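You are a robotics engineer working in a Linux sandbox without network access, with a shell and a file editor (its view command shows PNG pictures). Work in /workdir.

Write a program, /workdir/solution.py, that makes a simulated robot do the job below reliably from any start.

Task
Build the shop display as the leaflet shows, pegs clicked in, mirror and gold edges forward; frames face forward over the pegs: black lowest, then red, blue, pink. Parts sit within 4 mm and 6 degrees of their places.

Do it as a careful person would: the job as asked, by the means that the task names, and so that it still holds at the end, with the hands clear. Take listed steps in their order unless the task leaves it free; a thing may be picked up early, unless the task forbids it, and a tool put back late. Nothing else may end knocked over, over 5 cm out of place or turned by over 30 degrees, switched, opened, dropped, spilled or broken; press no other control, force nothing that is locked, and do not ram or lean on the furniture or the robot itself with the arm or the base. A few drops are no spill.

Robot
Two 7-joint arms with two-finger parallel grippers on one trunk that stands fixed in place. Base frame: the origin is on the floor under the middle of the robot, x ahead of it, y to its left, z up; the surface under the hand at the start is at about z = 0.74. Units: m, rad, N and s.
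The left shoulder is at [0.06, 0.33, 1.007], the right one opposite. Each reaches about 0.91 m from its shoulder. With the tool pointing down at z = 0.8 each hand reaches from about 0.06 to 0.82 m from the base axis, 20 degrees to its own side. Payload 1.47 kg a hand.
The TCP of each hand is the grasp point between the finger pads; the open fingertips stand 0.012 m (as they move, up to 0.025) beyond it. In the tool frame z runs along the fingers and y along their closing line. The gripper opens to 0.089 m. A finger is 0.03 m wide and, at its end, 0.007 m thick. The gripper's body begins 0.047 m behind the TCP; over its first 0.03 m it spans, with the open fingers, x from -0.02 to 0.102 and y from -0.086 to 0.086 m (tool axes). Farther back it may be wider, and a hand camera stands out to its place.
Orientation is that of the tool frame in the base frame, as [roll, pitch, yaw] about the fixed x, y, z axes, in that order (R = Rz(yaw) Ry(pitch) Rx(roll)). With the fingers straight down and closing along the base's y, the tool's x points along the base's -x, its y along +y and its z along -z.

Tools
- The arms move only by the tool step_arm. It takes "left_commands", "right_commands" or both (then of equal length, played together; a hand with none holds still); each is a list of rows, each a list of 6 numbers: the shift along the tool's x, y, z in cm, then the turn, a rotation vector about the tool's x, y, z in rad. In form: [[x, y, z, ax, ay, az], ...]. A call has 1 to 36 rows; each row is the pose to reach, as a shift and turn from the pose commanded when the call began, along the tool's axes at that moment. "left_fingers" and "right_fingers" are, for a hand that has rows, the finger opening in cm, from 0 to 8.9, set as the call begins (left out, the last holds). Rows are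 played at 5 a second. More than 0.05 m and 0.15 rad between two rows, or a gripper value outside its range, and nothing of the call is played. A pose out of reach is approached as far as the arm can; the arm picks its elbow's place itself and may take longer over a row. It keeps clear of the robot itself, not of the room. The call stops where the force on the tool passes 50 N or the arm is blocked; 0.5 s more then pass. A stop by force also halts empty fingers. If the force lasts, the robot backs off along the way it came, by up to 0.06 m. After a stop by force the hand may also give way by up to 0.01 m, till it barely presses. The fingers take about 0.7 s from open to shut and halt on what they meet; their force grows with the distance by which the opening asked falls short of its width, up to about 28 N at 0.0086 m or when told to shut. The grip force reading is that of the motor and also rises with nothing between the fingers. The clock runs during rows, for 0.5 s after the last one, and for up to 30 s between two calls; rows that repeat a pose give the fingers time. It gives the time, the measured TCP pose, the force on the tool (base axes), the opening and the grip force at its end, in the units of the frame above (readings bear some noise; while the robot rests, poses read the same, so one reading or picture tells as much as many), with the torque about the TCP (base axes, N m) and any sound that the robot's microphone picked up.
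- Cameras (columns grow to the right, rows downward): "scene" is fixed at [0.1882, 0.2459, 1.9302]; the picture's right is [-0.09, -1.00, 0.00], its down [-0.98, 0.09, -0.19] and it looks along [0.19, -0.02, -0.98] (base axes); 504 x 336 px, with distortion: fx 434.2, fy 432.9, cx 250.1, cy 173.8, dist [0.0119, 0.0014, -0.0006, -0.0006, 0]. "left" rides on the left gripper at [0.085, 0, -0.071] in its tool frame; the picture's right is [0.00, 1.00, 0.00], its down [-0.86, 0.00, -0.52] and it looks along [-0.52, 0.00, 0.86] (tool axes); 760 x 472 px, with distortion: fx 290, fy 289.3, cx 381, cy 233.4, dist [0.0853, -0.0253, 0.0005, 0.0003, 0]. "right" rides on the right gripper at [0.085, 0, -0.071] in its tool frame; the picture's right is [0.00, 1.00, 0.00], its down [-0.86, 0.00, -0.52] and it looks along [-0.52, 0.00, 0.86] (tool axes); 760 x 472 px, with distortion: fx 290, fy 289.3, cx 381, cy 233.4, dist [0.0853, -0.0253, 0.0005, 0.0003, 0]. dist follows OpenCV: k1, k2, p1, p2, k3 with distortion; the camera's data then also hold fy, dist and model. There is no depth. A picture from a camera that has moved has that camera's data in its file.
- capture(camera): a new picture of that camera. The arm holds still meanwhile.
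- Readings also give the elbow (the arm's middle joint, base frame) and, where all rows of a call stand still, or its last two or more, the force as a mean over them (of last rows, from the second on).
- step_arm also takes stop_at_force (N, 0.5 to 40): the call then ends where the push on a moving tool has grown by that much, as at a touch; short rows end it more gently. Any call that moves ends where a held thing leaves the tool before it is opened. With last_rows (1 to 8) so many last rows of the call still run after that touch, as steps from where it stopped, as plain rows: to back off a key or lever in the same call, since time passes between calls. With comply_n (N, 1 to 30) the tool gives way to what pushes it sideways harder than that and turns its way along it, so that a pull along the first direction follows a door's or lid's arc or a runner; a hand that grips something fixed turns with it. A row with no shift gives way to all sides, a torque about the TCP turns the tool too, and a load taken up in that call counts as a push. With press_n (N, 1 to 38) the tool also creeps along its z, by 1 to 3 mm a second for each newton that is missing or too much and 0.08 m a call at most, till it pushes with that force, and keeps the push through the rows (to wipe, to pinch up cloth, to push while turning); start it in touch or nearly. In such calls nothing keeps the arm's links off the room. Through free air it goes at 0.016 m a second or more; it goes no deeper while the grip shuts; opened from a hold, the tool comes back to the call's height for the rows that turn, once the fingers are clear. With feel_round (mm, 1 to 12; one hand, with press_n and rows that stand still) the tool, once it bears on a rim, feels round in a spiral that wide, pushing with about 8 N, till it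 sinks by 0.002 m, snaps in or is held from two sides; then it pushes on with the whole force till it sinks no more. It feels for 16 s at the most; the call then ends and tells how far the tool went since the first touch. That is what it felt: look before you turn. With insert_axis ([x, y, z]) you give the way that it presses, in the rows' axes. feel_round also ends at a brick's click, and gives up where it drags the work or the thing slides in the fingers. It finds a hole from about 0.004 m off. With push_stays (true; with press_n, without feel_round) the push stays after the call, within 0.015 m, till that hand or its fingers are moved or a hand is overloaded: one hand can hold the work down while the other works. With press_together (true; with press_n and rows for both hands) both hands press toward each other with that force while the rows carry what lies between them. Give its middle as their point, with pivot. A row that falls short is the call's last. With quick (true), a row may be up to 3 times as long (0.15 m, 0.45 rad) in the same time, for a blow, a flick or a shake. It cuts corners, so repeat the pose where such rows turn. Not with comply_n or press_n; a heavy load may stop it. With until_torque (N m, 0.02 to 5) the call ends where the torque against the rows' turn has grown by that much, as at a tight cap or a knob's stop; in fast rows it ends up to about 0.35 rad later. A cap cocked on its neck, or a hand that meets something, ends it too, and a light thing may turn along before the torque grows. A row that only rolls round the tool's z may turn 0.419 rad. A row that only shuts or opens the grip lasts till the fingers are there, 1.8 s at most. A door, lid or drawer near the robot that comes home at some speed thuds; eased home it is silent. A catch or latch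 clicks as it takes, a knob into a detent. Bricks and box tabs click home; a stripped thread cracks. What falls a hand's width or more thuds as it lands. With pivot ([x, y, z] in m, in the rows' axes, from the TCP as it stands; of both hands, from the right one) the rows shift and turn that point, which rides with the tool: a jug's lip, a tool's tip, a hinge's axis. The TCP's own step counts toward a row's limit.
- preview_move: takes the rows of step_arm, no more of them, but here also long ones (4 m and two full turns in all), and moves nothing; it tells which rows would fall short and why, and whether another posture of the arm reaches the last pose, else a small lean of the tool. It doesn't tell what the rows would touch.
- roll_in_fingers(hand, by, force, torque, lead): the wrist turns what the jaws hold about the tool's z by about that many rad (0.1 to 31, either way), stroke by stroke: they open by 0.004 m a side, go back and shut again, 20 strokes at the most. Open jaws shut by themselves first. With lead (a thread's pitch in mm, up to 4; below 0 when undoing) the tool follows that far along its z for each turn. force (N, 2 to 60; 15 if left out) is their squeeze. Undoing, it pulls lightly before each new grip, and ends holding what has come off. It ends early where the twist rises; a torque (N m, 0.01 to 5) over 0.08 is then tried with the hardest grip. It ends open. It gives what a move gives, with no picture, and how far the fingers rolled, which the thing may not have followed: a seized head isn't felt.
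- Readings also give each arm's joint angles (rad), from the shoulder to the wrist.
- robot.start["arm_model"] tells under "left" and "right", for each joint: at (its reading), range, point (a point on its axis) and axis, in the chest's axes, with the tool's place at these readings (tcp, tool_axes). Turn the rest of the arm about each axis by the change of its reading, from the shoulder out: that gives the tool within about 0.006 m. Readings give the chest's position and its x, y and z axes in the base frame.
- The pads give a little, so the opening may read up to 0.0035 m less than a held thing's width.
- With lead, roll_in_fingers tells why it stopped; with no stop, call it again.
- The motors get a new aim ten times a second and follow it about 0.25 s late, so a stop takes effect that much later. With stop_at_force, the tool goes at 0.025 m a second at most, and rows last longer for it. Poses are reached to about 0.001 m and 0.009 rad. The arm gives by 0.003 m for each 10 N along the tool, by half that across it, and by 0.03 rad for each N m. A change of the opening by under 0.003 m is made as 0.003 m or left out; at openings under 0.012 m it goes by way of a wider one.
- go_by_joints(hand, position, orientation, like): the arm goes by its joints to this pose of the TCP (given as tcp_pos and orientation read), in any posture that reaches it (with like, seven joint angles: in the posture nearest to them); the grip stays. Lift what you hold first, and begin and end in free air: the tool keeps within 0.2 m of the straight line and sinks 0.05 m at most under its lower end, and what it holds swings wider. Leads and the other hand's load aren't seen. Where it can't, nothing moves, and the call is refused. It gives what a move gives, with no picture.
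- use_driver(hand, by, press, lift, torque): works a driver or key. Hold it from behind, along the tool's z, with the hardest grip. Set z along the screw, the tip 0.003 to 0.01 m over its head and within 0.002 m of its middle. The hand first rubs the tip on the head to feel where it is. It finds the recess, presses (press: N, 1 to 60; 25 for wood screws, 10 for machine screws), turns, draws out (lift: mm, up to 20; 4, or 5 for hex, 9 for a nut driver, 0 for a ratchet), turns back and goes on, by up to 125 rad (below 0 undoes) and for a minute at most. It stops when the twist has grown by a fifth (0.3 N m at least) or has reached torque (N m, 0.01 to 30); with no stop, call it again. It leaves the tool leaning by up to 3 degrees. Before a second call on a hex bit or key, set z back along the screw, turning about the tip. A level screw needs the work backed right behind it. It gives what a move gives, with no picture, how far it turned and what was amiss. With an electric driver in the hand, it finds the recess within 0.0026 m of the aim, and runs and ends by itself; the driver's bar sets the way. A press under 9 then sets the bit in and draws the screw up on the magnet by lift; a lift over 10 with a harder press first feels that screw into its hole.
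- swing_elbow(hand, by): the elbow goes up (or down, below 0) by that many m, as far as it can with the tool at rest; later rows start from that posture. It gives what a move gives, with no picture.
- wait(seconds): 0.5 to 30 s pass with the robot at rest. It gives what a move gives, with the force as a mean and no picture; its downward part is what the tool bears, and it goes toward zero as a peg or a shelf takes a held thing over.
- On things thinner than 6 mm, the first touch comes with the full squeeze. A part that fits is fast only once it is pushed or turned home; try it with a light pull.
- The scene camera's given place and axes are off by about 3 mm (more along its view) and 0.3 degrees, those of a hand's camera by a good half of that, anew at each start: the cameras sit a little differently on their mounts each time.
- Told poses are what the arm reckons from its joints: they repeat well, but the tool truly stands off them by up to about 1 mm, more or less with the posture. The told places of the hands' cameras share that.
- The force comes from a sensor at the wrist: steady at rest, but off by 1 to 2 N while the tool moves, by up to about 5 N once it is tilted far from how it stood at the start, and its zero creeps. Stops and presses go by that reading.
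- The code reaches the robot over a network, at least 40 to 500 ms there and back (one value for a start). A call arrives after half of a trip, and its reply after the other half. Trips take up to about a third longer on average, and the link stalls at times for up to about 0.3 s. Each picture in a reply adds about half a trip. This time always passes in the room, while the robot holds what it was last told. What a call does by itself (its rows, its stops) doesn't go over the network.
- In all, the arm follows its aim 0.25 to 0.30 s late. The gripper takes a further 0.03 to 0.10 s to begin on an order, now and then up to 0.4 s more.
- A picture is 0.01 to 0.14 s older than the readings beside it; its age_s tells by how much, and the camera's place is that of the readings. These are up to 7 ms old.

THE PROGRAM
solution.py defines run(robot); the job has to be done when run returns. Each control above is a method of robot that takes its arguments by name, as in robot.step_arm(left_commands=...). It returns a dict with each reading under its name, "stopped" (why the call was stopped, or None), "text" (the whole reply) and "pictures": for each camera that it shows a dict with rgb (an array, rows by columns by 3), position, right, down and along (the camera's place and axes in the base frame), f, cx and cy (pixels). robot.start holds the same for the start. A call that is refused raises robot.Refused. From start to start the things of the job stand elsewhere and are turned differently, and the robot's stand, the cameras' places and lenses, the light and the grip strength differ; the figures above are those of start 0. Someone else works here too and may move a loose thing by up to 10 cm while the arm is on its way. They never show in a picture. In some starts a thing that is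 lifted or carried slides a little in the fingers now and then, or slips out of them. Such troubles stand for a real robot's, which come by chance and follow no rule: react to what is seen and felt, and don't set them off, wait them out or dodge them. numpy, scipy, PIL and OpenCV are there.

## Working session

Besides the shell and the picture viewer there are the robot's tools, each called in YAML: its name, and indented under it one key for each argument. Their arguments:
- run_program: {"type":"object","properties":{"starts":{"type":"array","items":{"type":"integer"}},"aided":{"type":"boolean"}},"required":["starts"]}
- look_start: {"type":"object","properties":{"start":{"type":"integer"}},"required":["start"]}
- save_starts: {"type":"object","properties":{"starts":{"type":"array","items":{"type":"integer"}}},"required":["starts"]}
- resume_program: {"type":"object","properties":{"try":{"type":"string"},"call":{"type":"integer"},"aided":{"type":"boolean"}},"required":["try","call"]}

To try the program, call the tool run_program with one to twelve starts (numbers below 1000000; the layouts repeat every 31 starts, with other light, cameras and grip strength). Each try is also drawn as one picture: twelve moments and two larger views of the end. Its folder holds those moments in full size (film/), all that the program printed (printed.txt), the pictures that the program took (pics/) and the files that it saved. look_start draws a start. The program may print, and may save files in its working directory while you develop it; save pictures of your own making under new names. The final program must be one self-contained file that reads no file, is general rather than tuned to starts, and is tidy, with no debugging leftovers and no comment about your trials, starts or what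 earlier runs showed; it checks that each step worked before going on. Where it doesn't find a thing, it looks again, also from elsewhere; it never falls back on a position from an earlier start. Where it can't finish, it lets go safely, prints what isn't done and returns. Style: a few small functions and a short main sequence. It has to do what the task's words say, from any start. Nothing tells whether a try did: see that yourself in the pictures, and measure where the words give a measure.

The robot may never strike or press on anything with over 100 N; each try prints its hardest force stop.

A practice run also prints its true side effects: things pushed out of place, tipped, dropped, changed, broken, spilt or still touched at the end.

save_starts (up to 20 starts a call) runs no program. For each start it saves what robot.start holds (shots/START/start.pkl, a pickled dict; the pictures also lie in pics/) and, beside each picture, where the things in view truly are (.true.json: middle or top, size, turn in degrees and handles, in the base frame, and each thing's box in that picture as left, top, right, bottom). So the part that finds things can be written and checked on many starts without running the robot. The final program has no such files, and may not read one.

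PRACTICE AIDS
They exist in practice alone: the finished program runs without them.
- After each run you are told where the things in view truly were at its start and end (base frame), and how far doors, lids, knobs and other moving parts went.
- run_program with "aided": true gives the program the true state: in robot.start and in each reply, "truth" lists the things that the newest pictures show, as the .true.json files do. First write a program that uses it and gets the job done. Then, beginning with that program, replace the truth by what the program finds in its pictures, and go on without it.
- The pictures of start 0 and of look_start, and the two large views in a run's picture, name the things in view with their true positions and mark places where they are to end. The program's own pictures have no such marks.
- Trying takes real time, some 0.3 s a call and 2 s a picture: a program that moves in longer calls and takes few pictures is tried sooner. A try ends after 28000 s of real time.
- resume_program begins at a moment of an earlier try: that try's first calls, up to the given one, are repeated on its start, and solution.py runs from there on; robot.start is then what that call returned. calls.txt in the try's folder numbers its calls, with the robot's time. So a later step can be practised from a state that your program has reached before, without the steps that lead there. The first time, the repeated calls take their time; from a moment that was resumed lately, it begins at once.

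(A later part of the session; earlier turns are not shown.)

```bash
cd /workdir && cat src/e_bench.py src/f_plans.py
```

```text
# ---------------------------------------------------------------- keeping track of the bench

TOP = box('table', (-300, 1500), 1500, (0, TABLE / MM))
SEEN = 0.3  # The share of its edges from which a thing counts as seen.
STOCK = (  # Things that are looked for together, each with its place in the group (mm).
    [(KINDS['plinth'], (0, 0, 0))],
    [(Kind('mirror rack', MIRROR_RACK), (0, 0, 0)), (KINDS['mirror'], (0, 0, 4)), (KINDS['name plate'], (0, -72, 6))],
    [(Kind('panel rack', PANEL_RACK), (0, 0, 0)), *((KINDS['side panel'], (x, 0, 4)) for x in (-24, 24))],
    [(Kind('rails', RAILS), (0, 0, 0)), *((KINDS['shelf'], (0, 78 * k - 117, 12)) for k in range(4))],
    [(Kind('leaflet', LEAFLET), (0, 0, 0))],
    [(Kind('carton', CARTON), (0, 0, 0))],
    [(Kind('dish', DISH), (0, 0, 0))])
SINGLES = ['header', *(f'{paint} frame' for paint in FRAMES), *['peg'] * 4]
IN_RACK = {'header': pose((0, 0, TABLE + 6 * MM)), 'peg': pose((0, 0, TABLE + 12 * MM))}


@functools.cache
def shape_of(*seats):
    return Shape(*(moved(seat.kind.shape.boxes, seat.at) for seat in seats))


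class Bench:
    """The arms, the things as they were last seen, and the seats of the display."""

    def __init__(self, robot):
        self.arms = [Arm(robot, side) for side in ('left', 'right')]
        self.seats, self.things, self.outline, self.site = leaflet_seats(), [], None, None

    @property
    def plinth(self):
        return self.seats[0].thing

    def other(self, arm):
        return self.arms[arm is self.arms[0]]

    def built(self):
        return [seat for seat in self.seats if seat.thing]

    def parts(self):
        return [thing for thing in self.things if len(thing.kind.grasps)]

    def loose(self, kind=None):
        """The parts that are not in the display yet, of one kind or of all; those in sight and near come first."""
        seated = [seat.thing for seat in self.seats]
        things = [thing for thing in self.parts() if thing not in seated and kind in (None, thing.kind)]
        return sorted(things, key=lambda thing: (thing.lost, thing.pose[0, 3]))

    def boxes(self, *without):
        return joined(thing.boxes() for thing in self.things if thing not in without and not thing.lost)

    def obstacles(self, arm):
        return joined([TOP, self.boxes(*(each.held for each in self.arms)), self.other(arm).boxes()])

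    def sighted(self, thing):
        """The shape by which a thing is seen, and the boxes of all else. The plinth is seen with what is built on it."""
        if thing is not self.plinth:
            return thing.kind.shape, self.boxes(thing)
        firm = [seat for seat in self.built() if seat.kind.push]
        return shape_of(*firm), self.boxes(*(seat.thing for seat in firm))

    def note(self, thing, where):
        thing.pose, thing.lost, thing.sought = where, False, False
        if thing is self.plinth:
            for seat in self.built():
                seat.thing.pose = where @ seat.at

    def look(self, arm):
        other = self.other(arm)
        return arm.view(arm.picture(), arm.pose, [moved(gripper(other.width), other.pose)])

    def move(self, arm, goal, opening=None):
        """Takes a hand to a pose in free air. Its fingers narrow on the way, but widen only there."""
        change = 0 if opening is None else opening - arm.width
        for _ in range(4):
            poses = arm.route(goal, self.obstacles(arm))
            if poses is None:
                break
            arm.play(poses, opening if change < -MM else None)
            if np.less(offset(arm.pose, goal), (2.5 * MM, 0.02)).all():
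                return arm.set_fingers(opening) if change > MM else None
            arm.aim = arm.pose
        raise NoWay(f'the {arm.side} hand found no way')

    def park(self, arm):
        """Takes an arm out of the way, with its wrist turned no more than need be."""
        if not arm.parked():
            joints = np.c_[arm.chain.solve(arm.rest[None])[0][:, :6], np.clip(arm.joints[6], -2.4, 2.4)]
            self.move(arm, arm.chain.forward(joints)[0][0])

    def travel(self, arm, goal, opening=None):
        if not self.other(arm).held:
            self.park(self.other(arm))
        self.move(arm, goal, opening)


def overview(bench):
    """Views of the whole bench from high above it, by each empty hand; later ones are taken from other places."""
    views, first = [], bench.outline is None
    for arm, inner, outer in zip(bench.arms[::-1], (-0.03, 0.25), (-0.28, 0.55)):
        shots = []
        for x, y, outward in () if arm.held else ((0.42, outer, 0.4), (0.66, outer, 0.65), (0.66, inner, 0.65), (0.42, inner, 0.4)):
            aside = 0 if first else RANDOM.uniform(-0.12, 0.12)
            with contextlib.suppress(NoWay):
                bench.travel(arm, pointing_down(x, y + aside, 1.1, outward), 0.089)
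                shots.append((arm.picture(), arm.pose))
        if first:
            arm.calibrate([picture for picture, _ in shots])
        views += [arm.view(*shot) for shot in shots]
    return views


def levelled(shape, where, rest, level=TABLE):
    """The pose nearest to this one in which a shape rests in this way on a top at this height."""
    up, drop = where[:3, :3] @ rest[2, :3], level - TABLE + (place(rest, shape.centre) - place(where, shape.centre))[2]
    return nudged(where, shape.centre, np.r_[drop * Z, unit(np.cross(up, Z)) * math.acos(min(1, up[2]))])


def settled(bench, thing, where):
    """The pose in which a thing lies exactly on the top below it, if it nearly does."""
    shape, rests, slack = thing.kind.shape, thing.kind.resting, 1 if thing.fallen else 3
    if shape is PEG and abs(where[2, 2]) < 0.9:
        where = where @ pose(turn=math.atan2(where[2, 0], where[2, 1]) * -Z)
    centre = place(where, shape.centre)
    level = centre[2] - cast(centre, -Z[None], joined([TOP, bench.boxes(thing, *bench.parts())]))[0][0]
    flat = levelled(shape, where, rests[np.argmax(rests[:, 2, :3] @ where[2, :3])], max(level, TABLE))
    drop = (place(flat, shape.centre) - centre)[2]
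    return flat if offset(flat, where)[1] < slack * (0.05 + 1.5 * MM / shape.size) and -3.3 * MM < drop / slack < 1.7 * MM else where


def survey(bench, views):
    """Finds all things; those that don't show are marked as lost, to be looked for again."""
    bench.outline = bench_outline(views)

    def search(shape, resting, area):
        play = Play(shape.size / 20, 0.2, MM, 0.004)
        found = find(shape, views, bench.boxes(), resting[None], play, lambda points: within(area, points) > -0.01)
        return replace(found, pose=levelled(shape, found.pose, resting))

    groups = {}
    for enough in (0.6, 0.5, SEEN, -1):
        for group in (group for group in STOCK if group[0][0].name not in groups):
            places = [pose(np.multiply(at, MM)) for _, at in group]
            shape = Shape(*(moved(kind.shape.boxes, at) for (kind, _), at in zip(group, places)))
            found = search(shape, pose(TABLE * Z), bench.outline)
            if found.share * min(1, found.matched / 40) > enough:
                things = [Thing(kind, found.pose @ at, enough < 0) for (kind, _), at in zip(group, places)]
                groups[group[0][0].name], bench.things = things[0], bench.things + things
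    bench.seats[0].thing, rack = groups['plinth'], groups['mirror rack']
    for name in SINGLES:
        thing, area = Thing(KINDS[name], None), cv2.convexHull(corners(rack.boxes())[0, :, :2].astype('f4'))[:, 0]
        found = search(thing.kind.shape, thing.kind.resting[0], bench.outline)
        if name in IN_RACK and (found.share < SEEN or within(area, found.pose[:3, 3]) > 0):
            racked = search(thing.kind.shape, IN_RACK[name], area)
            found = racked if racked.share > 0.7 * found.share else found
        thing.pose, thing.lost = settled(bench, thing, found.pose), found.share < SEEN
        bench.things.append(thing)


def track(bench, thing, views, far=0.006):
    """Measures a thing again near its last place, and tells whether it is there."""
    shape, others = bench.sighted(thing)
    starts = [settled(bench, thing, thing.pose)] if thing is bench.plinth else [thing.pose, turned_round(shape, thing.pose)]
    loose = 8 if thing.fallen else 1
    play = Play(3 * MM, 6 * MM / shape.size, loose * MM, loose * 0.4 * MM / shape.size)
    roam = Play(far, 4 * MM / shape.size + far, *((3 * MM, 0.1) if thing.fallen else (0, 0)))
    found = refit(shape, views, others, starts, play, roam)
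    if found.share > SEEN:
        bench.note(thing, found.pose if thing is bench.plinth else settled(bench, thing, found.pose))
    return found.share > SEEN


def track_held(bench, arm, view):
    """Measures how the held thing sits between the pads, where it may have slid."""
    thing, across = arm.held, arm.pose[:3, 1]
    shape, wobble = thing.kind.shape, thing.kind.wobble
    play, roam = Play(2 * MM, 2.5 * MM / shape.size, wobble * 0.04, wobble, across), Play(5 * MM, 0.1, 0, wobble, across)
    found = refit(shape, [view], bench.boxes(thing), [arm.pose @ arm.grip], play, roam)
    if found.share > SEEN:
        thing.pose, arm.grip = found.pose, inverse(arm.pose) @ found.pose
    return found.share > SEEN


def look_at(bench, points, distance, earlier):
    """A view of these points from a side that shows them and that the earlier views were not taken from."""
    centre, count, choices = points.mean(0), 150, []
    leans = RANDOM.normal(size=(count, 3)) * (0.4, 0.4, 0)
    turns = pose(turn=leans) @ pose(turn=np.outer(RANDOM.uniform(0, 2 * math.pi, count), Z)) @ pointing_down(0, 0, 0)
    for arm in (arm for arm in bench.arms if not arm.held):
        tools = pose(centre - place(turns @ arm.mount, distance * unit(Z - 0.15 * Y))) @ turns
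        (joints, reached), eyes = arm.chain.solve(tools), place(tools, arm.mount[:3, 3])
        obstacles = joined([TOP, bench.boxes()])
        reached &= clearance(np.hstack([moved(arm.hand(), tools), arm.chain.links(joints)]), obstacles) > 0.025
        for tool, angles, eye in zip(tools[reached], joints[reached], eyes[reached]):
            hidden = np.mean(cast(eye, points - eye, obstacles)[0] < 1 - 0.025 / distance)
            alike = sum(max(0, 0.9 - length(unit(eye - centre) - unit(view.camera[:3, 3] - centre))) for view in earlier)
            effort = np.abs(angles - arm.joints).max() + 3 * arm.parked()
            choices.append((6 * hidden + 5 * alike + 2 * abs(unit(eye - centre)[2] - 0.8) + 0.4 * effort, arm, tool))
    for _, arm, tool in sorted(choices, key=lambda choice: choice[0])[:4]:
        with contextlib.suppress(NoWay):
            bench.travel(arm, tool)
            return bench.look(arm)
    raise Trouble('no place to look from')


def look_round(bench, points, distance, count=2):
    views = []
    for _ in range(count):
        views.append(look_at(bench, points, distance, views))
    return views


def tumbled(kind, highest):
    """Ways in which a dropped thing may lie: flat on the bench or a rack, or askew on other things."""
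    count = 600
    askew = RANDOM.random((count, 1)) < 0.5
    poses = pose(turn=RANDOM.normal(size=(count, 3)) * 0.5 * askew) @ RANDOM.choice(np.r_[kind.resting, [np.eye(4)]], count)
    levels = np.where(RANDOM.random(count) < 0.7, TABLE + RANDOM.choice((0, 0, 0.018), count), RANDOM.uniform(TABLE, highest, count))
    return pose(np.outer(levels - place(poses, kind.shape.corners)[..., 2].min(1), Z)) @ poses


def seek(bench, thing):
    """Looks for a lost thing round its last place, then all over the bench, and makes sure of it from nearby."""
    shape, others = bench.sighted(thing)
    last, before, thing.sought = np.r_[thing.centre()[:2], TABLE + 0.02], thing.pose, True
    for radius, fallen in ((0.16, thing.fallen), (2, thing.fallen), (0.3, True), (2, True)):
        thing.fallen = fallen and thing is not bench.plinth
        views = overview(bench) if radius > 1 else look_round(bench, last + SIGNS * (0.05, 0.05, 0), 0.2 + radius * 0.7)
        near = others[length(others['pose'][:, :2, 3] - last[:2]) < radius]
        resting = tumbled(thing.kind, corners(near)[..., 2].max(initial=TABLE)) if thing.fallen else np.array([before])
        play = Play(shape.size / 20, 0.2, *((0.01, 0.3) if thing.fallen else (MM, 0.004)))
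        found = find(shape, views, others, resting, play,
                     lambda points: (length(points[:, :2] - last[:2]) < radius) & (within(bench.outline, points) > -0.02))
        if found.share > 0.6 * SEEN:
            thing.pose = found.pose
            if track(bench, thing, look_round(bench, place(found.pose, shape.corners[::5]), 0.15 + shape.size / 2)):
                return
    thing.pose = before
    raise Trouble(f'the {thing.kind.name} is nowhere to be seen')


# ---------------------------------------------------------------- choosing hands and grasps

HOVER = 0.05
HANDOVER_COST, ASIDE_COST = 7, 5


@dataclass
class Hold:
    arm: Arm
    grasp: np.void


@dataclass
class Plan:
    """How a thing is picked, and either where it is put aside or how it gets to its seat."""
    cost: float = math.inf
    first: Hold = None
    spot: np.ndarray = None
    twin: np.ndarray = None
    second: Hold = None
    meeting: np.ndarray = None


def way_out(tools):
    """The steepest way up along the pads."""
    return unit(Z - tools[..., 2:3, 1] * tools[..., :3, 1] - 0.02 * tools[..., :3, 2])


def strain(joints):
    """A cost for a nearly stretched arm and for a wrist near the end of its turn."""
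    return 4 * np.maximum(0, 1 - joints[:, 3]) + 3 * np.maximum(0, np.abs(joints[:, 6]) - 2.6)


def hold_costs(arms, places, grasps, taking, obstacles):
    """By arm, place and grasp: the cost of taking or leaving a part there; infinite where the hand can't."""
    tools = (places[:, None] @ grasps['entry' if taking else 'tool']).reshape(-1, 4, 4)
    hands = moved(grasps['taking' if taking else 'leaving'], places[:, None]).reshape(len(tools), -1)
    lowest = hands['pose'][..., 2, 3] - (np.abs(hands['pose'][..., 2, :3]) * hands['half']).sum(-1)
    live, gaps, ways = np.flatnonzero(lowest.min(1) > TABLE + 0.5 * MM), np.full(len(tools), 6 * MM), way_out(tools)
    for rise in (0, 0.008, 0.018, 0.032, HOVER):
        if len(live):
            gaps[live] = np.minimum(gaps[live], clearance(moved(hands[live], pose(rise * ways[live])), obstacles, 6 * MM))
            live = live[gaps[live] > 0.5 * MM]
    costs = np.full((len(arms), len(tools)), math.inf)
    for row, arm in zip(costs, arms if len(live) else ()):
        joints, reached = arm.chain.solve(tools[live])
        above, reached_above = arm.chain.solve(pose(HOVER * ways[live]) @ tools[live], joints)
        reached &= reached_above & (clearance(arm.chain.links(joints), joined([TOP, obstacles]), MM) > 0)
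        row[live[reached]] = (np.maximum(strain(joints), strain(above)) + 3 * (1 - gaps[live] / (6 * MM)) ** 2)[reached]
    return costs.reshape(len(arms), len(places), -1) + grasps['cost']


def cheapest(costs, count):
    """The indices of the lowest finite costs."""
    order = np.argsort(costs, axis=None)[:count]
    return list(zip(*np.unravel_index(order[np.isfinite(costs.ravel()[order])], costs.shape)))


class Seating:
    """For each arm and grasp: what it costs to get the held part into its seat, if need be by the other hand."""

    def __init__(self, bench, seat, site, obstacles):
        self.grasps, twins = seat.kind.grasps, seat.kind.twins
        costs = hold_costs(bench.arms, site @ seat.at @ twins, self.grasps, False, obstacles) + seat.shunned[:, None]
        self.twins, self.direct = twins[costs.argmin(1)], costs.min(1)
        self.costs, self.takers = self.direct.copy(), np.full(self.direct.shape, -1)
        square = np.abs(self.grasps['entry'] - self.grasps['tool']).max((1, 2)) < 1e-6
        for hand, taker in cheapest(np.where(square, self.direct, math.inf), 24):
            gaps = clearance(self.grasps['leaving'], self.grasps['taking'][taker], 6 * MM)
            apart = self.grasps['tool'][:, :3, 2] @ self.grasps['tool'][taker, :3, 2] < 0.4
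            costs = HANDOVER_COST + self.direct[hand, taker] + self.grasps['cost'] + 3 * (1 - gaps / (6 * MM)) ** 2
            better = apart & (gaps > 1.5 * MM) & (costs < self.costs[1 - hand])
            self.costs[1 - hand, better], self.takers[1 - hand, better] = costs[better], taker


def meeting_place(bench, thing, first, second):
    """A low pose of the part, over a clear piece of the bench, in which both hands can hold it; or None."""
    count, holds = 400, (first, second)
    backs = [-hold.grasp['tool'][:3, 2] for hold in holds]
    across = unit(backs[0] - backs[1]) * first.arm.sign
    up = unit(np.cross(np.cross(across, backs[0] + backs[1] + 0.01 * first.grasp['tool'][:3, 0]), across))
    upright = inverse(pose_of(np.cross(across, up), across, up, thing.kind.shape.centre))
    places = pose(RANDOM.uniform((0.33, -0.25, 0.79), (0.62, 0.25, 1.08), (count, 3)), RANDOM.normal(size=(count, 3)) * 0.35) @ upright
    obstacles, centres = joined([TOP, bench.boxes(thing)]), place(places, thing.kind.shape.centre)
    below = moved(box('grey', 50, 50, (0, 100)), pose(centres * (1, 1, 0) + TABLE * Z))
    costs = 12 * centres[:, 2] - 30 * clearance(below, obstacles[1:], 0.06) + 30 * np.maximum(0, 0.15 - within(bench.outline, centres))
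    costs[clearance(moved(thing.kind.shape.boxes, places), obstacles) < 0.025] = math.inf
    links = []
    for hold in holds:
        tools = places @ hold.grasp['tool']
        for back in (HOVER, 0):
            joints, reached = hold.arm.chain.solve(tools @ pose(-back * Z))
            bodies = np.hstack([moved(hold.grasp['taking'], pose(-back * tools[:, :3, 2]) @ places), hold.arm.chain.links(joints)])
            costs += np.where(reached & (clearance(bodies, obstacles) > 0.025), strain(joints) / 2, math.inf)
        links.append(bodies[:, -9:])
    return next((places[k] for k, in cheapest(costs, 30) if clearance(links[0][[k]], links[1][k])[0] > 0.02), None)


def plan_seating(bench, thing, picks, seating):
    for hand, grasp in cheapest(picks + seating.costs, 4):
        first, taker = Hold(bench.arms[hand], seating.grasps[grasp]), seating.takers[hand, grasp]
        plan = Plan((picks + seating.costs)[hand, grasp], first, twin=seating.twins[hand, grasp])
        if taker >= 0:
            plan.second, plan.twin = Hold(bench.arms[1 - hand], seating.grasps[taker]), seating.twins[1 - hand, taker]
            plan.meeting = meeting_place(bench, thing, first, plan.second)
        if taker < 0 or plan.meeting is not None:
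            return plan
    return Plan()


def free_spots(bench, thing, resting, obstacles, count):
    """Poses like the resting one on clear pieces of the bench, away from its edge."""
    hull, tries = thing.kind.hull, 25 * count
    at = RANDOM.uniform(np.r_[bench.outline.min(0), 0], (0.78, bench.outline[:, 1].max(), 0), (tries, 3))
    spots = pose(at, np.outer(RANDOM.uniform(0, 2 * math.pi, tries), Z)) @ pose(-resting[:3, 3] * (1, 1, 0)) @ resting
    spots = spots[within(bench.outline, place(spots, corners(hull)[0])).min(1) > 0.035]
    return spots[clearance(moved(hull, spots), obstacles) > 0.025][:count]


def plan_aside(bench, thing, picks, seating, later):
    """Puts a thing where it can be taken to its seat from, with the later obstacles round it."""
    now, grasps = bench.boxes(thing), thing.kind.grasps
    firsts = np.unique([grasp for row in picks for grasp, in cheapest(row, 8)])
    spots = free_spots(bench, thing, thing.kind.resting[0], joined([now, later]), 160)
    if not len(firsts) or not len(spots):
        return Plan()
    puts = hold_costs(bench.arms, spots, grasps[firsts], False, now) + picks[:, None, firsts]
    keep = [k for k, in cheapest(puts.min((0, 2)) + 3 * RANDOM.random(len(spots)), 70)]
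    from_above = grasps['entry'][:, :3, 2] @ spots[0, 2, :3] < -0.2
    seconds = np.unique([grasp for row in seating.costs for grasp, in cheapest(np.where(from_above, row, math.inf), 14)])
    if not keep or not len(seconds):
        return Plan()
    onward = (hold_costs(bench.arms, spots[keep], grasps[seconds], True, later) + seating.costs[:, None, seconds]).min((0, 2))
    edge = 20 * np.maximum(0, 0.12 - within(bench.outline, spots[keep, :3, 3]))
    costs = ASIDE_COST + puts[:, keep] + (onward + edge + length((spots[keep] - thing.pose)[:, :2, 3]))[:, None]
    for hand, spot, grasp in cheapest(costs, 1):
        return Plan(costs[hand, spot, grasp], Hold(bench.arms[hand], grasps[firsts[grasp]]), spots[keep[spot]])
    return Plan()


def pick_costs(bench, thing, obstacles):
    return hold_costs(bench.arms, thing.pose[None], thing.kind.grasps, True, obstacles)[:, 0] + thing.shunned


def best_plan(bench, thing, seating):
    obstacles = bench.boxes(thing)
    picks = pick_costs(bench, thing, obstacles)
    plan = plan_seating(bench, thing, picks, seating)
    if plan.cost > picks.min() + ASIDE_COST + seating.costs.min() + 2:
        plan = min(plan, plan_aside(bench, thing, picks, seating, obstacles), key=lambda each: each.cost)
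    return plan


def display_before(bench, seat, site):
    """The boxes of all that will stand in the display when this seat's turn comes."""
    return joined(moved(each.kind.shape.boxes, site @ each.at) for each in bench.seats[:bench.seats.index(seat)])


def reach_costs(bench, sites):
    """For each pose of the plinth: how much harder than need be the seats above the side panels are to reach."""
    costs, fixtures = np.zeros(len(sites)), bench.boxes(bench.plinth, *bench.parts())
    for seat in bench.seats[:2:-1]:
        grasps, live = seat.kind.grasps, np.isfinite(costs)
        grasps = grasps[clearance(moved(grasps['leaving'], seat.at), display_before(bench, seat, np.eye(4)), MM) > 0.5 * MM]
        grasps = grasps[np.argsort(grasps['cost'])[:60]]
        if live.any():
            costs[live] += hold_costs(bench.arms, sites[live] @ seat.at, grasps, False, fixtures).min((0, 2)) - grasps['cost'][0]
    return costs


def swept_plinth(bench, site):
    """The room that the plinth needs on its way to a site."""
    return moved(bench.plinth.kind.hull, straight(bench.plinth.pose, site, 0.025)).ravel()


def choose_site(bench):
    """Where to build: None for where the plinth stands, or a nearer place if some seats are hard to reach from there."""
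    here, count = settled(bench, bench.plinth, bench.plinth.pose), 2000
    stay = reach_costs(bench, here[None])[0]
    if stay < 5:
        return None
    steps = RANDOM.uniform((-0.22, -0.08, 0, 0, 0, -0.35), (0, 0.08, 0, 0, 0, 0.35), (count, 6)) * RANDOM.random((count, 1)) ** 0.5
    if bench.site is not None:
        steps[0] = np.r_[(bench.site - here)[:3, 3], turn_of(bench.site @ inverse(here))]
    ways = nudged(here, np.zeros(3), steps[:, None] * np.linspace(0.2, 1, 5)[:, None])
    sweeps, hull = moved(bench.plinth.kind.hull, ways)[..., 0], corners(bench.plinth.kind.hull)[0]
    free = clearance(sweeps, bench.boxes(bench.plinth, *bench.parts())) > 6 * MM
    free &= within(bench.outline, place(ways[:, -1], hull)).min(1) > 0.02
    order = np.argsort((steps[:, 0] + 0.08 * RANDOM.random(count)) - (np.arange(count) == 0))
    picked = order[free[order]][:400:5]
    if not len(picked):
        return None
    crowd = sum(clearance(sweeps[picked], thing.boxes()) < 0.012 for thing in bench.loose() if not thing.lost)
    costs = reach_costs(bench, ways[picked, -1]) + 20 * length(steps[picked, :3]) + 12 * np.abs(steps[picked, 5]) + 2 * crowd
    return ways[picked[costs.argmin()], -1] if costs.min() + 3 < stay else None
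```

```bash
cd /workdir && cat src/g_skills.py src/h_run.py; cat dev/trace.py dev/wrap.txt dev/build.sh
```

```text
# ---------------------------------------------------------------- picking, handing over and seating

def raised(where, height):
    return pose(height * Z) @ where


def close_on(arm, thing, grasp):
    """Shuts the fingers on a thing, which the pads draw to their middle."""
    arm.set_fingers(0)
    if abs(arm.width - grasp['width']) > 2.5 * MM + thing.kind.wobble * 0.08:
        raise Trouble(f'the fingers missed the {thing.kind.name}')
    meant = inverse(grasp['tool'])
    error = place(inverse(arm.pose) @ thing.pose, grasp['at']) - place(meant, grasp['at'])
    arm.held, arm.grip = thing, pose(error * (1, 0, 1)) @ meant


def let_go(arm, away=None):
    """Opens the fingers a little and draws the hand back."""
    arm.held = None
    arm.set_fingers(arm.width + RELEASE)
    arm.shift(HOVER * (way_out(arm.aim) if away is None else away), 0.012)


def take_hold(bench, thing, hold):
    """Brings the open fingers round a thing and shuts them, looking on the way whether it is still there."""
    arm, grasp = hold.arm, hold.grasp

    def goal(back=0):
        tool = thing.pose @ grasp['entry']
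        return pose(back * way_out(tool)) @ tool

    def look_again(tolerance):
        planned, view = goal(), bench.look(arm)
        thing.lost = not track(bench, thing, [view])
        if thing.lost or np.greater(offset(goal(), planned, 0.02 * Z), (tolerance, 25 * tolerance)).any():
            raise Trouble(f'the {thing.kind.name} is not where it was')
        return view

    shun(bench, thing, hold)
    bench.travel(arm, goal(HOVER), grasp['opening'])
    view = look_again(0.014)
    for other in bench.loose():
        if other is not thing and not other.lost and clearance(moved(grasp['taking'], thing.pose)[None], other.boxes())[0] < 0.015:
            track(bench, other, [view])
    if np.isinf(hold_costs([arm], thing.pose[None], grasp[None], True, bench.boxes(thing))):
        raise Trouble(f'there is no room round the {thing.kind.name}')
    try:
        arm.creep([goal(HOVER), goal()], 0.005, 6)
        look_again(0.006)
        if offset(arm.pose, goal())[0] > 1.5 * MM:
            arm.creep([goal()], 0.003, 6)
        if offset(arm.pose, goal())[0] > 3 * MM:
            raise Trouble(f'the fingers met something at the {thing.kind.name}')
        close_on(arm, thing, grasp)
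    except Trouble:
        thing.lost = True
        arm.set_fingers(grasp['opening'])
        arm.shift(HOVER * way_out(arm.aim))
        raise


def shun(bench, owner, hold):
    """Makes a hold that is being tried at a thing or a seat, and those like it, dearer for the next time."""
    apart, angle = offset(owner.kind.grasps['entry'], hold.grasp['entry'])
    owner.shunned[bench.arms.index(hold.arm)] += 2.5 * np.exp(-apart / 0.02 - angle / 0.5)


def pick(bench, thing, hold):
    take_hold(bench, thing, hold)
    thing.fallen, thing.origin, thing.shunned = False, thing.pose, 0 * thing.shunned
    hold.arm.shift(0.04 * Z, 0.008)


def take_over(bench, giver, hold):
    """Brings the other hand round the held thing, going by its own camera, and shuts it."""
    thing, taker, grasp, play = giver.held, hold.arm, hold.grasp, Play(1.5 * MM, 0.02, 1.5 * MM, 0.02)
    track_held(bench, giver, bench.look(giver))
    bench.travel(taker, thing.pose @ grasp['tool'] @ pose(-0.035 * Z), grasp['opening'])
    giver.set_fingers(0)
    found = refit(thing.kind.shape, [bench.look(taker)], bench.boxes(thing), [thing.pose], play, replace(play, shift=4 * MM, lift=4 * MM))
    thing.pose = found.pose if found.share > SEEN else thing.pose
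    goal = thing.pose @ grasp['tool']
    taker.creep([goal @ pose(-0.03 * Z), goal], 0.005, 5)
    if offset(taker.pose, goal)[0] < 3 * MM:
        with contextlib.suppress(Trouble):
            close_on(taker, thing, grasp)
    if not taker.held:
        taker.set_fingers(grasp['opening'])
        taker.shift(-0.04 * taker.aim[:3, 2])
        giver.set_fingers(0)


def hand_over(bench, plan):
    giver, taker = plan.first.arm, plan.second.arm
    bench.travel(giver, plan.meeting @ inverse(giver.grip))
    for _ in range(3):
        take_over(bench, giver, plan.second)
        if taker.held:
            let_go(giver, -giver.aim[:3, 2])
            return taker.set_fingers(0)
    raise Trouble(f'the {giver.held.kind.name} could not be handed over')


def put_down(bench, arm, spot):
    thing = arm.held
    bench.travel(arm, raised(spot, 0.035) @ inverse(arm.grip))
    track_held(bench, arm, bench.look(arm))
    goal = spot @ inverse(arm.grip)
    arm.creep([raised(goal, 0.03), raised(goal, 0.008)], 0.005, 3)
    arm.creep([raised(goal, -0.5 * MM)], 0.002, 3)
    let_go(arm)
    thing.pose = settled(bench, thing, thing.pose)
    thing.lost = thing.fallen = not track(bench, thing, [bench.look(arm)])


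def seat_pose(bench, seat, views):
    """Where a seat is, going by the whole display and then by the parts that bear it."""
    bench.plinth.lost = not (track(bench, bench.plinth, views, 0.004) or track(bench, bench.plinth, views, 0.05))
    others, play = bench.boxes(*(each.thing for each in seat.on)), Play(MM, 0.004, 0.5 * MM, 0.006)
    found = fit(shape_of(*seat.on), views, others, bench.plinth.pose, play)
    return (found.pose if found.share > SEEN else bench.plinth.pose) @ seat.at


def misfit(thing, where):
    """How far a thing is from a pose, as a share of what is let pass."""
    apart, angles = offset(thing.pose, where @ thing.kind.twins, thing.kind.shape.centre)
    angles = math.acos(min(1, thing.pose[:3, 2] @ where[:3, 2])) / 3 if thing.kind.shape is PEG else angles
    return np.maximum(apart / (3.2 * MM), angles / 0.08).min()


def insert(bench, arm, seat, twin):
    """Brings the held part into its seat, looking again at each stage, and lets go once it is seen to be in."""
    thing, kind, where = arm.held, seat.kind, bench.plinth.pose @ seat.at

    def goal(above, ahead=kind.sidestep):
        return where @ pose(np.array([0, -ahead, above]) * MM) @ twin @ inverse(arm.grip)

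    def look_again():
        nonlocal where
        view = bench.look(arm)
        track_held(bench, arm, view)
        where = seat_pose(bench, seat, [view])

    def lower():
        if bench.plinth.lost or offset(arm.aim, goal(kind.depth + 26))[0] > 0.014:
            return False
        arm.creep([goal(kind.depth + 20), goal(kind.depth + 5)], 0.005, 5)
        look_again()
        if bench.plinth.lost or offset(arm.aim, goal(kind.depth + 5))[0] > 0.007:
            return False
        arm.creep([goal(kind.depth + 3, 0)] * 2 + [goal(-1, 0)], 0.002, 4)
        if kind.push and (arm.pose - goal(0))[2, 3] > 2.2 * MM:
            arm.feel_down(kind.push)
        look_again()
        return misfit(thing, where) < 1

    for _ in range(6):
        bench.travel(arm, goal(kind.depth + 26))
        start = arm.aim
        look_again()
        if lower():
            return let_go(arm)
        arm.shift((start - arm.aim)[2, 3] * Z, 0.006)
        if bench.plinth.lost:
            bench.park(arm)
            seek(bench, bench.plinth)
            where = bench.plinth.pose @ seat.at
    raise Trouble(f'the {kind.name} does not go into its place')


def click_in(bench, arm, seat, clicks):
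    """Presses a peg with the shut fingertips, harder each time, unless or until it has clicked."""
    touch = pose(place(bench.plinth.pose @ seat.at, 21 * MM * Z) + tip_of(0) * Z - arm.aim[:3, 3]) @ arm.aim
    if arm.clicks == clicks:
        arm.play(straight(arm.aim, raised(touch, 0.02), 0.015), 0)
        arm.set_fingers(0)
        for force in (18, 28, 40, 40):
            if arm.clicks == clicks:
                arm.creep([raised(touch, 0.004), raised(touch, -0.024)], 0.002, force)
        arm.shift(0.04 * Z)
        arm.set_fingers(0.03)
    return arm.clicks > clicks


def sits_right(bench, seat, thing, views):
    """Measures a part against its seat."""
    where, shape = seat_pose(bench, seat, views), thing.kind.shape
    play = Play(2.5 * MM, 5 * MM / shape.size, 2.5 * MM, 2.5 * MM / shape.size)
    found = refit(shape, views, bench.boxes(thing), [thing.pose], play, replace(play, shift=4 * MM, lift=4 * MM))
    if found.share > SEEN:
        thing.pose = found.pose
    return not bench.plinth.lost and found.share > SEEN and misfit(thing, where) < 1


def confirm(bench, seat, thing, views):
    """Enters a part in its seat if these views, or else two closer ones, show it there. If not, it counts as loose again."""
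    seat.thing = None
    points, distance = place(bench.plinth.pose @ seat.at, thing.kind.shape.corners[::5]), 0.15 + thing.kind.shape.size / 2
    if sits_right(bench, seat, thing, views) or sits_right(bench, seat, thing, look_round(bench, points, distance)):
        seat.thing = thing
        bench.note(bench.plinth, bench.plinth.pose)
    else:
        thing.lost = thing.fallen = True
        raise Trouble(f'the {thing.kind.name} does not sit right')


def draw_display(bench):
    """Takes hold of a seated side panel and draws the display to its site."""
    seats, grasps, around = bench.seats[1:3], KINDS['side panel'].grasps, bench.boxes(*(seat.thing for seat in bench.built()))
    costs = np.array([pick_costs(bench, seat.thing, bench.boxes(seat.thing)) for seat in seats])
    costs += hold_costs(bench.arms, np.array([bench.site @ seat.at for seat in seats]), grasps, False, around).swapaxes(0, 1)
    for seat, hand, grasp in cheapest(costs, 1):
        arm, motion = bench.arms[hand], bench.site @ inverse(settled(bench, bench.plinth, bench.plinth.pose))
        take_hold(bench, seats[seat].thing, Hold(arm, grasps[grasp]))
        start = arm.pose
        arm.creep([motion @ arm.aim], 0.004, 16)
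        bench.note(bench.plinth, arm.pose @ inverse(start) @ bench.plinth.pose)
        let_go(arm)
        bench.plinth.lost = not track(bench, bench.plinth, [bench.look(arm)], 0.02)


# ---------------------------------------------------------------- the job

def empty_hands(bench):
    """Puts down whatever a hand still holds: where it came from, on a clear spot, or else just as it is held."""
    for arm in (arm for arm in bench.arms if arm.held):
        thing, grasp, around = arm.held, np.zeros(1, GRASP), bench.boxes(arm.held)
        grasp['tool'], grasp['leaving'] = inverse(arm.grip), moved(swept_hand(arm.width, arm.width + RELEASE), inverse(arm.grip))
        as_held = raised(thing.pose, TABLE - corners(thing.boxes())[..., 2].min())
        for spots in (thing.origin[None], *(free_spots(bench, thing, rest, around, 200) for rest in (thing.kind.resting[0], as_held))):
            for _, spot, _ in cheapest(hold_costs([arm], spots, grasp, False, around), 3) if arm.held and len(spots) else ():
                with contextlib.suppress(Trouble):
                    if arm.held:
                        put_down(bench, arm, spots[spot])


def attempt(step, bench, *arguments):
    """Runs a step. If it goes wrong, tells so and frees the hands."""
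    try:
        step(bench, *arguments)
    except Trouble as trouble:
        print(trouble)
        empty_hands(bench)


def find_lost(bench, kind=None):
    """Seeks the plinth and the parts that have gone out of sight; a second time only those of the kind that is needed."""
    for thing in [bench.plinth, *bench.loose()]:
        if thing.lost and (thing is bench.plinth or not thing.sought or bench.loose(kind)[0] is thing):
            attempt(seek, bench, thing)


def outlook(bench, thing):
    """The seat that a part will go to, the site of the display by then, and what will stand round the part."""
    seat = next(seat for seat in bench.seats if seat.kind is thing.kind and not seat.thing)
    site = bench.plinth.pose if bench.site is None else bench.site
    used = {each.kind for each in bench.seats[:bench.seats.index(seat)]} - {seat.kind}
    gone = [each.thing for each in bench.built()] + [each for each in bench.loose() if each.kind in used]
    return seat, site, joined([bench.boxes(thing, *gone), display_before(bench, seat, site)])


def set_aside(bench, thing, keep_out):
    """Moves a part to a spot from where it can go to its seat later."""
    seat, site, later = outlook(bench, thing)
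    plan = plan_aside(bench, thing, pick_costs(bench, thing, bench.boxes(thing)), Seating(bench, seat, site, later), joined([later, keep_out]))
    if not plan.first:
        raise Trouble(f'there is no way to put the {thing.kind.name} aside')
    pick(bench, thing, plan.first)
    put_down(bench, plan.first.arm, plan.spot)


def unblock(bench, thing):
    """Puts aside a neighbour that keeps the hands from a part."""
    for other in sorted(bench.loose(), key=lambda other: length(other.centre() - thing.centre()))[1:5]:
        if np.isfinite(pick_costs(bench, thing, bench.boxes(thing, other))).any():
            return set_aside(bench, other, moved(box('grey', 70, 70, 70), pose(thing.centre())))
    raise Trouble(f'the hands can not get at the {thing.kind.name}')


def make_room(bench):
    """Puts aside the parts that the display would run into on the way to its site, or would shut in as it grows."""
    way = joined([] if bench.site is None else [swept_plinth(bench, bench.site)])
    for thing in bench.loose():
        if not thing.lost and thing.kind.shape not in (PANEL, MIRROR):
            later = pick_costs(bench, thing, outlook(bench, thing)[2]).min()
            now = pick_costs(bench, thing, bench.boxes(thing)).min() if later > 4 else later
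            if math.isinf(now) and math.isinf(later):
                attempt(unblock, bench, thing)
            elif later > now + 4 or clearance(thing.boxes()[None], way)[0] < 0.012:
                attempt(set_aside, bench, thing, way)


def prepare(bench):
    """Makes room for the display and, once its side panels stand, draws it nearer if it is too far away."""
    for _ in range(5):
        find_lost(bench)
        bench.site, before = choose_site(bench), [thing.pose for thing in bench.things]
        make_room(bench)
        if all(thing.pose is was and not (thing.lost and not thing.sought) for thing, was in zip(bench.things, before)):
            if bench.site is None or not bench.seats[2].thing:
                return
            attempt(draw_display, bench)
    bench.site = None


def bring(bench, seat):
    """Takes a part to its seat, or a step nearer to it."""
    things = [thing for thing in bench.loose(seat.kind) if not thing.lost]
    if not things:
        return
    seating = Seating(bench, seat, bench.plinth.pose, bench.boxes(*things))
    plans = ((thing, best_plan(bench, thing, seating)) for thing in sorted(things, key=lambda thing: not thing.fallen))
    thing, plan = next(((thing, plan) for thing, plan in plans if plan.first), (things[0], None))
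    if plan is None:
        return unblock(bench, thing)
    pick(bench, thing, plan.first)
    if plan.spot is not None:
        return put_down(bench, plan.first.arm, plan.spot)
    if plan.second:
        hand_over(bench, plan)
    hold = plan.second or plan.first
    clicks = hold.arm.clicks
    shun(bench, seat, hold)
    insert(bench, hold.arm, seat, plan.twin)
    seat.clicked = thing.kind.shape is not PEG or click_in(bench, hold.arm, seat, clicks)
    confirm(bench, seat, thing, [bench.look(hold.arm)])


def fill(bench, seat):
    """Gets a part of the right kind into a seat, in as many goes as that takes."""
    for _ in range(12):
        if not seat.thing and not any(arm.held for arm in bench.arms):
            find_lost(bench, seat.kind)
            attempt(bring, bench, seat)
    if not seat.thing:
        raise Trouble(f'no {seat.kind.name} could be put in its place')


def inspect(bench):
    """Looks the display over, and puts right those of its free parts that have been upset."""
    free = [seat for seat in bench.seats if not any(seat in other.on for other in bench.seats)]
    views = look_round(bench, place(bench.plinth.pose, np.array([seat.at[:3, 3] for seat in free])), 0.3, 3)
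    for seat in free:
        attempt(confirm, bench, seat, seat.thing, views)
    for seat in free:
        fill(bench, seat)


def build(bench):
    survey(bench, overview(bench))
    for seat in bench.seats[1:]:
        if seat in bench.seats[1:4:2]:
            prepare(bench)
        fill(bench, seat)
    inspect(bench)


def run(robot):
    cv2.setNumThreads(1)
    bench = Bench(robot)
    attempt(build, bench)
    for arm in bench.arms:
        attempt(Bench.park, bench, arm)
    missing = [seat.kind.name for seat in bench.seats if not (seat.thing and seat.clicked)]
    print('not done: ' + ', '.join(missing) if missing else 'the display is built')


# ================================================================ DEV TRACE (not part of the final program)
import pickle, time, traceback
_T = dict(call=0, clock=0.0, depth=0, truth=[], vis=0, cpu=time.process_time())
_LOG, _EV = open('log.txt', 'w', buffering=1), open('events.pkl', 'wb')
def _f(v, k=1000, d=1): return '(' + ' '.join(f'{x * k:.{d}f}' for x in np.ravel(v)) + ')'
def _log(s): _LOG.write(f"{_T['clock']:6.0f} #{_T['call']:<4d}" + ' ' * _T['depth'] + s + '\n')
_NAMES = {'plinth': 'plinth', 'side panel': 'side panel', 'shelf': 'shelf', 'peg': 'peg', 'mirror': 'mirror panel', 'header': 'header', 'name plate': 'name plate'}
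def _truth(thing):
    key = 'frame' if 'frame' in thing.kind.name else _NAMES.get(thing.kind.name)
    c = [t for t in _T['truth'] if key and key in t.get('name', '') and 'centre' in t]
    if not c or thing.pose is None: return ''
    mine = place(thing.pose, np.array([0, 2.5, 23.3]) * MM) if key == 'frame' else thing.centre()
    t = min(c, key=lambda t: length(mine - t['centre']))
    return f" | est-true {_f(mine - t['centre'])} yaw {t.get('yaw')} tilt {t.get('tilt')}"
def _where(T):
    return f"{_f(T[:3, 3], d=0)} yaw {math.degrees(math.atan2(T[1, 0], T[0, 0])):.1f} tilt {math.degrees(math.acos(np.clip(T[2, 2], -1, 1))):.1f}"
def _show(a):
    if isinstance(a, Thing): return a.kind.name + '@' + ('?' if a.pose is None else _f(a.centre(), d=0))
    if isinstance(a, Seat): return f'seat {a.kind.name} {_f(a.at[:3, 3], d=0)}'
    if isinstance(a, Arm): return a.side
    if isinstance(a, Kind): return a.name
    if isinstance(a, Hold): return f"{a.arm.side} grasp at{_f(a.grasp['at'], d=0)} z{_f(a.grasp['entry'][:3, 2], 1, 2)} x{_f(a.grasp['entry'][:3, 0], 1, 2)} w{a.grasp['width'] * 1000:.0f}" + ' lean' * bool(np.abs(a.grasp['entry'] - a.grasp['tool']).max() > 1e-6)
    if isinstance(a, Plan): return f'plan {a.cost:.1f} ' + ' > '.join(_show(h) for h in (a.first, a.second) if h) + ('' if a.spot is None else ' spot ' + _where(a.spot))
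    if isinstance(a, np.ndarray) and a.shape == (4, 4): return _where(a)
    if isinstance(a, (float, int, bool, np.bool_)): return f'{a:.3g}'
    return ''
def _state(bench): return [(t.kind.name, t.pose, t.lost, t.fallen, next((k for k, s in enumerate(bench.seats) if s.thing is t), None)) for t in bench.things]
def _wrap(name, owner=None):
    f = getattr(owner, name) if owner else globals()[name]
    def g(*a, **k):
        _log(name + ' ' + ' '.join(filter(None, map(_show, a)))); _T['depth'] += 1; t0 = time.process_time()
        if name in ('bring', 'prepare', 'seek', 'inspect'):
            b = a[0]; pickle.dump(dict(kind='state', name=name, call=_T['call'], things=_state(b), outline=b.outline, arms=[(x.aim, x.joints, x.width, x.mount, x.gain) for x in b.arms]), _EV)
        try:
            r = f(*a, **k)
            extra = ''
            if name == 'track': extra = _where(a[1].pose) + _truth(a[1])
            if name == 'track_held': extra = _where(a[1].held.pose) + _truth(a[1].held)
            if name == 'sits_right': extra = _where(a[2].pose) + _truth(a[2])
            if name == 'survey':
                for t in a[0].things: _log(f'  {t.kind.name} {_where(t.pose)} {"LOST" * bool(t.lost)}')
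            if name in ('best_plan', 'choose_site', 'plan_aside'): extra = f'cpu {time.process_time() - t0:.1f}'
            if _show(r) or extra: _log('= ' + _show(r) + ' ' + extra)
            return r
        except Trouble as e:
            if not getattr(e, 'told', 0): _log('TROUBLE ' + str(e)); e.told = 1
            raise
        finally: _T['depth'] -= 1
    setattr(owner, name, g) if owner else globals().__setitem__(name, g)
for _n in _WRAP.split():
    if _n in globals(): _wrap(_n)
_wrap('move', Bench); _wrap('feel_down', Arm)
_misfit = misfit
def misfit(thing, where):
    r = _misfit(thing, where); k = offset(thing.pose, where @ thing.kind.twins, thing.kind.shape.centre)[1].argmin(); d = inverse(where) @ thing.pose @ inverse(thing.kind.twins[k])
    _log(f'misfit {r:.2f} {_f(place(d, thing.kind.shape.centre) - thing.kind.shape.centre)} {_f(turn_of(d), 57.3)}'); return r
_vinit = View.__init__
def _view(self, picture, *a): _vinit(self, picture, *a); self.file = picture.get('file')
View.__init__ = _view
def _vision(name):
    f = globals()[name]
    def g(shape, views, others, *a, **k):
        _T['vis'] += 1; t0 = time.process_time()
        try: r = f(shape, views, others, *a, **k)
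        finally: _T['vis'] -= 1
        if not _T['vis']:
            s = a[0] if name == 'fit' else a[0][0]
            _log(f'{name} share {r.share:.2f} of {r.expected}' + ('' if name == 'find' else f' moved {_f(place(r.pose, shape.centre) - place(s, shape.centre))} {_f(turn_of(r.pose @ inverse(s)), 57.3)}') + f' cpu {time.process_time() - t0:.1f}')
            pickle.dump(dict(kind=name, call=_T['call'], boxes=shape.boxes, views=[(v.file, v.camera, v.robot_boxes, v.gain) for v in views], others=others,
                             args=[vars(x) if isinstance(x, Play) else None if callable(x) else x for x in a], result=vars(r), truth=_T['truth']), _EV); _EV.flush()
        return r
    globals()[name] = g
for _n in ('fit', 'refit', 'find'): _vision(_n)
class _Enough(BaseException): pass
class _Robot:
    def __init__(self, robot): self._r = robot
    def __getattr__(self, name):
        f = getattr(self._r, name)
        if name in ('start', 'Refused'): return f
        def g(**k):
            if _T['clock'] > _LIMIT: raise _Enough
            r = f(**k); _T['call'] += 1; _T['clock'] = r.get('clock', _T['clock'])
            if name == 'capture':
                r['pictures'][k['camera']]['file'] = f"{_T['call']:03d}_{k['camera']}"; _T['truth'] = r.get('truth') or []; _log('picture ' + k['camera'])
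            else:
                s = 'left' if 'left_commands' in k else 'right'
                opt = ' '.join(f'{a.split("_")[-1] if "fing" in a else a}={np.round(b, 1)}' for a, b in k.items() if 'commands' not in a and a != 'insert_axis')
                heard = ' '.join(l for l in r['text'].split('\n') if l.split(':')[0] not in r or l.startswith('stopped') and r['stopped'])
                _log(f"{name[:4]} {s[0]} n={len(k.get(s + '_commands', ()))} {opt} -> {_f(r[s + '_tcp_pos'])} F{_f(r[s + '_force'], 1)} w{r[s + '_gripper_width'] * 1000:.1f} {heard[:230]}" + (' q' + _f(r[s + '_joint angles'], 1, 2) if len(k.get(s + '_commands', ())) > 6 and 'stop_at_force' not in k else ''))
            return r
        return g
_run = run
def run(robot):
    try: _run(_Robot(robot))
    except _Enough: print('time limit')
    except Exception: _log(traceback.format_exc()); print(traceback.format_exc()[-400:])
    print(f"clock {_T['clock']:.0f} calls {_T['call']} cpu {time.process_time() - _T['cpu']:.0f}")
overview survey track track_held seek look_at best_plan choose_site close_on let_go take_hold take_over hand_over put_down seat_pose insert click_in sits_right confirm draw_display empty_hands set_aside unblock make_room prepare bring inspect
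#!/bin/bash
# build.sh [limit]  -> dev build ; build.sh final -> final build
cd /workdir
if [ "$1" = final ]; then cat src/*.py > solution.py; else
{ cat src/*.py; echo; echo "_LIMIT = ${1:-2500}"; echo "_WRAP = '$(cat dev/wrap.txt)'"; cat dev/trace.py; } > solution.py; fi
python -m py_compile solution.py && wc -l solution.py
```

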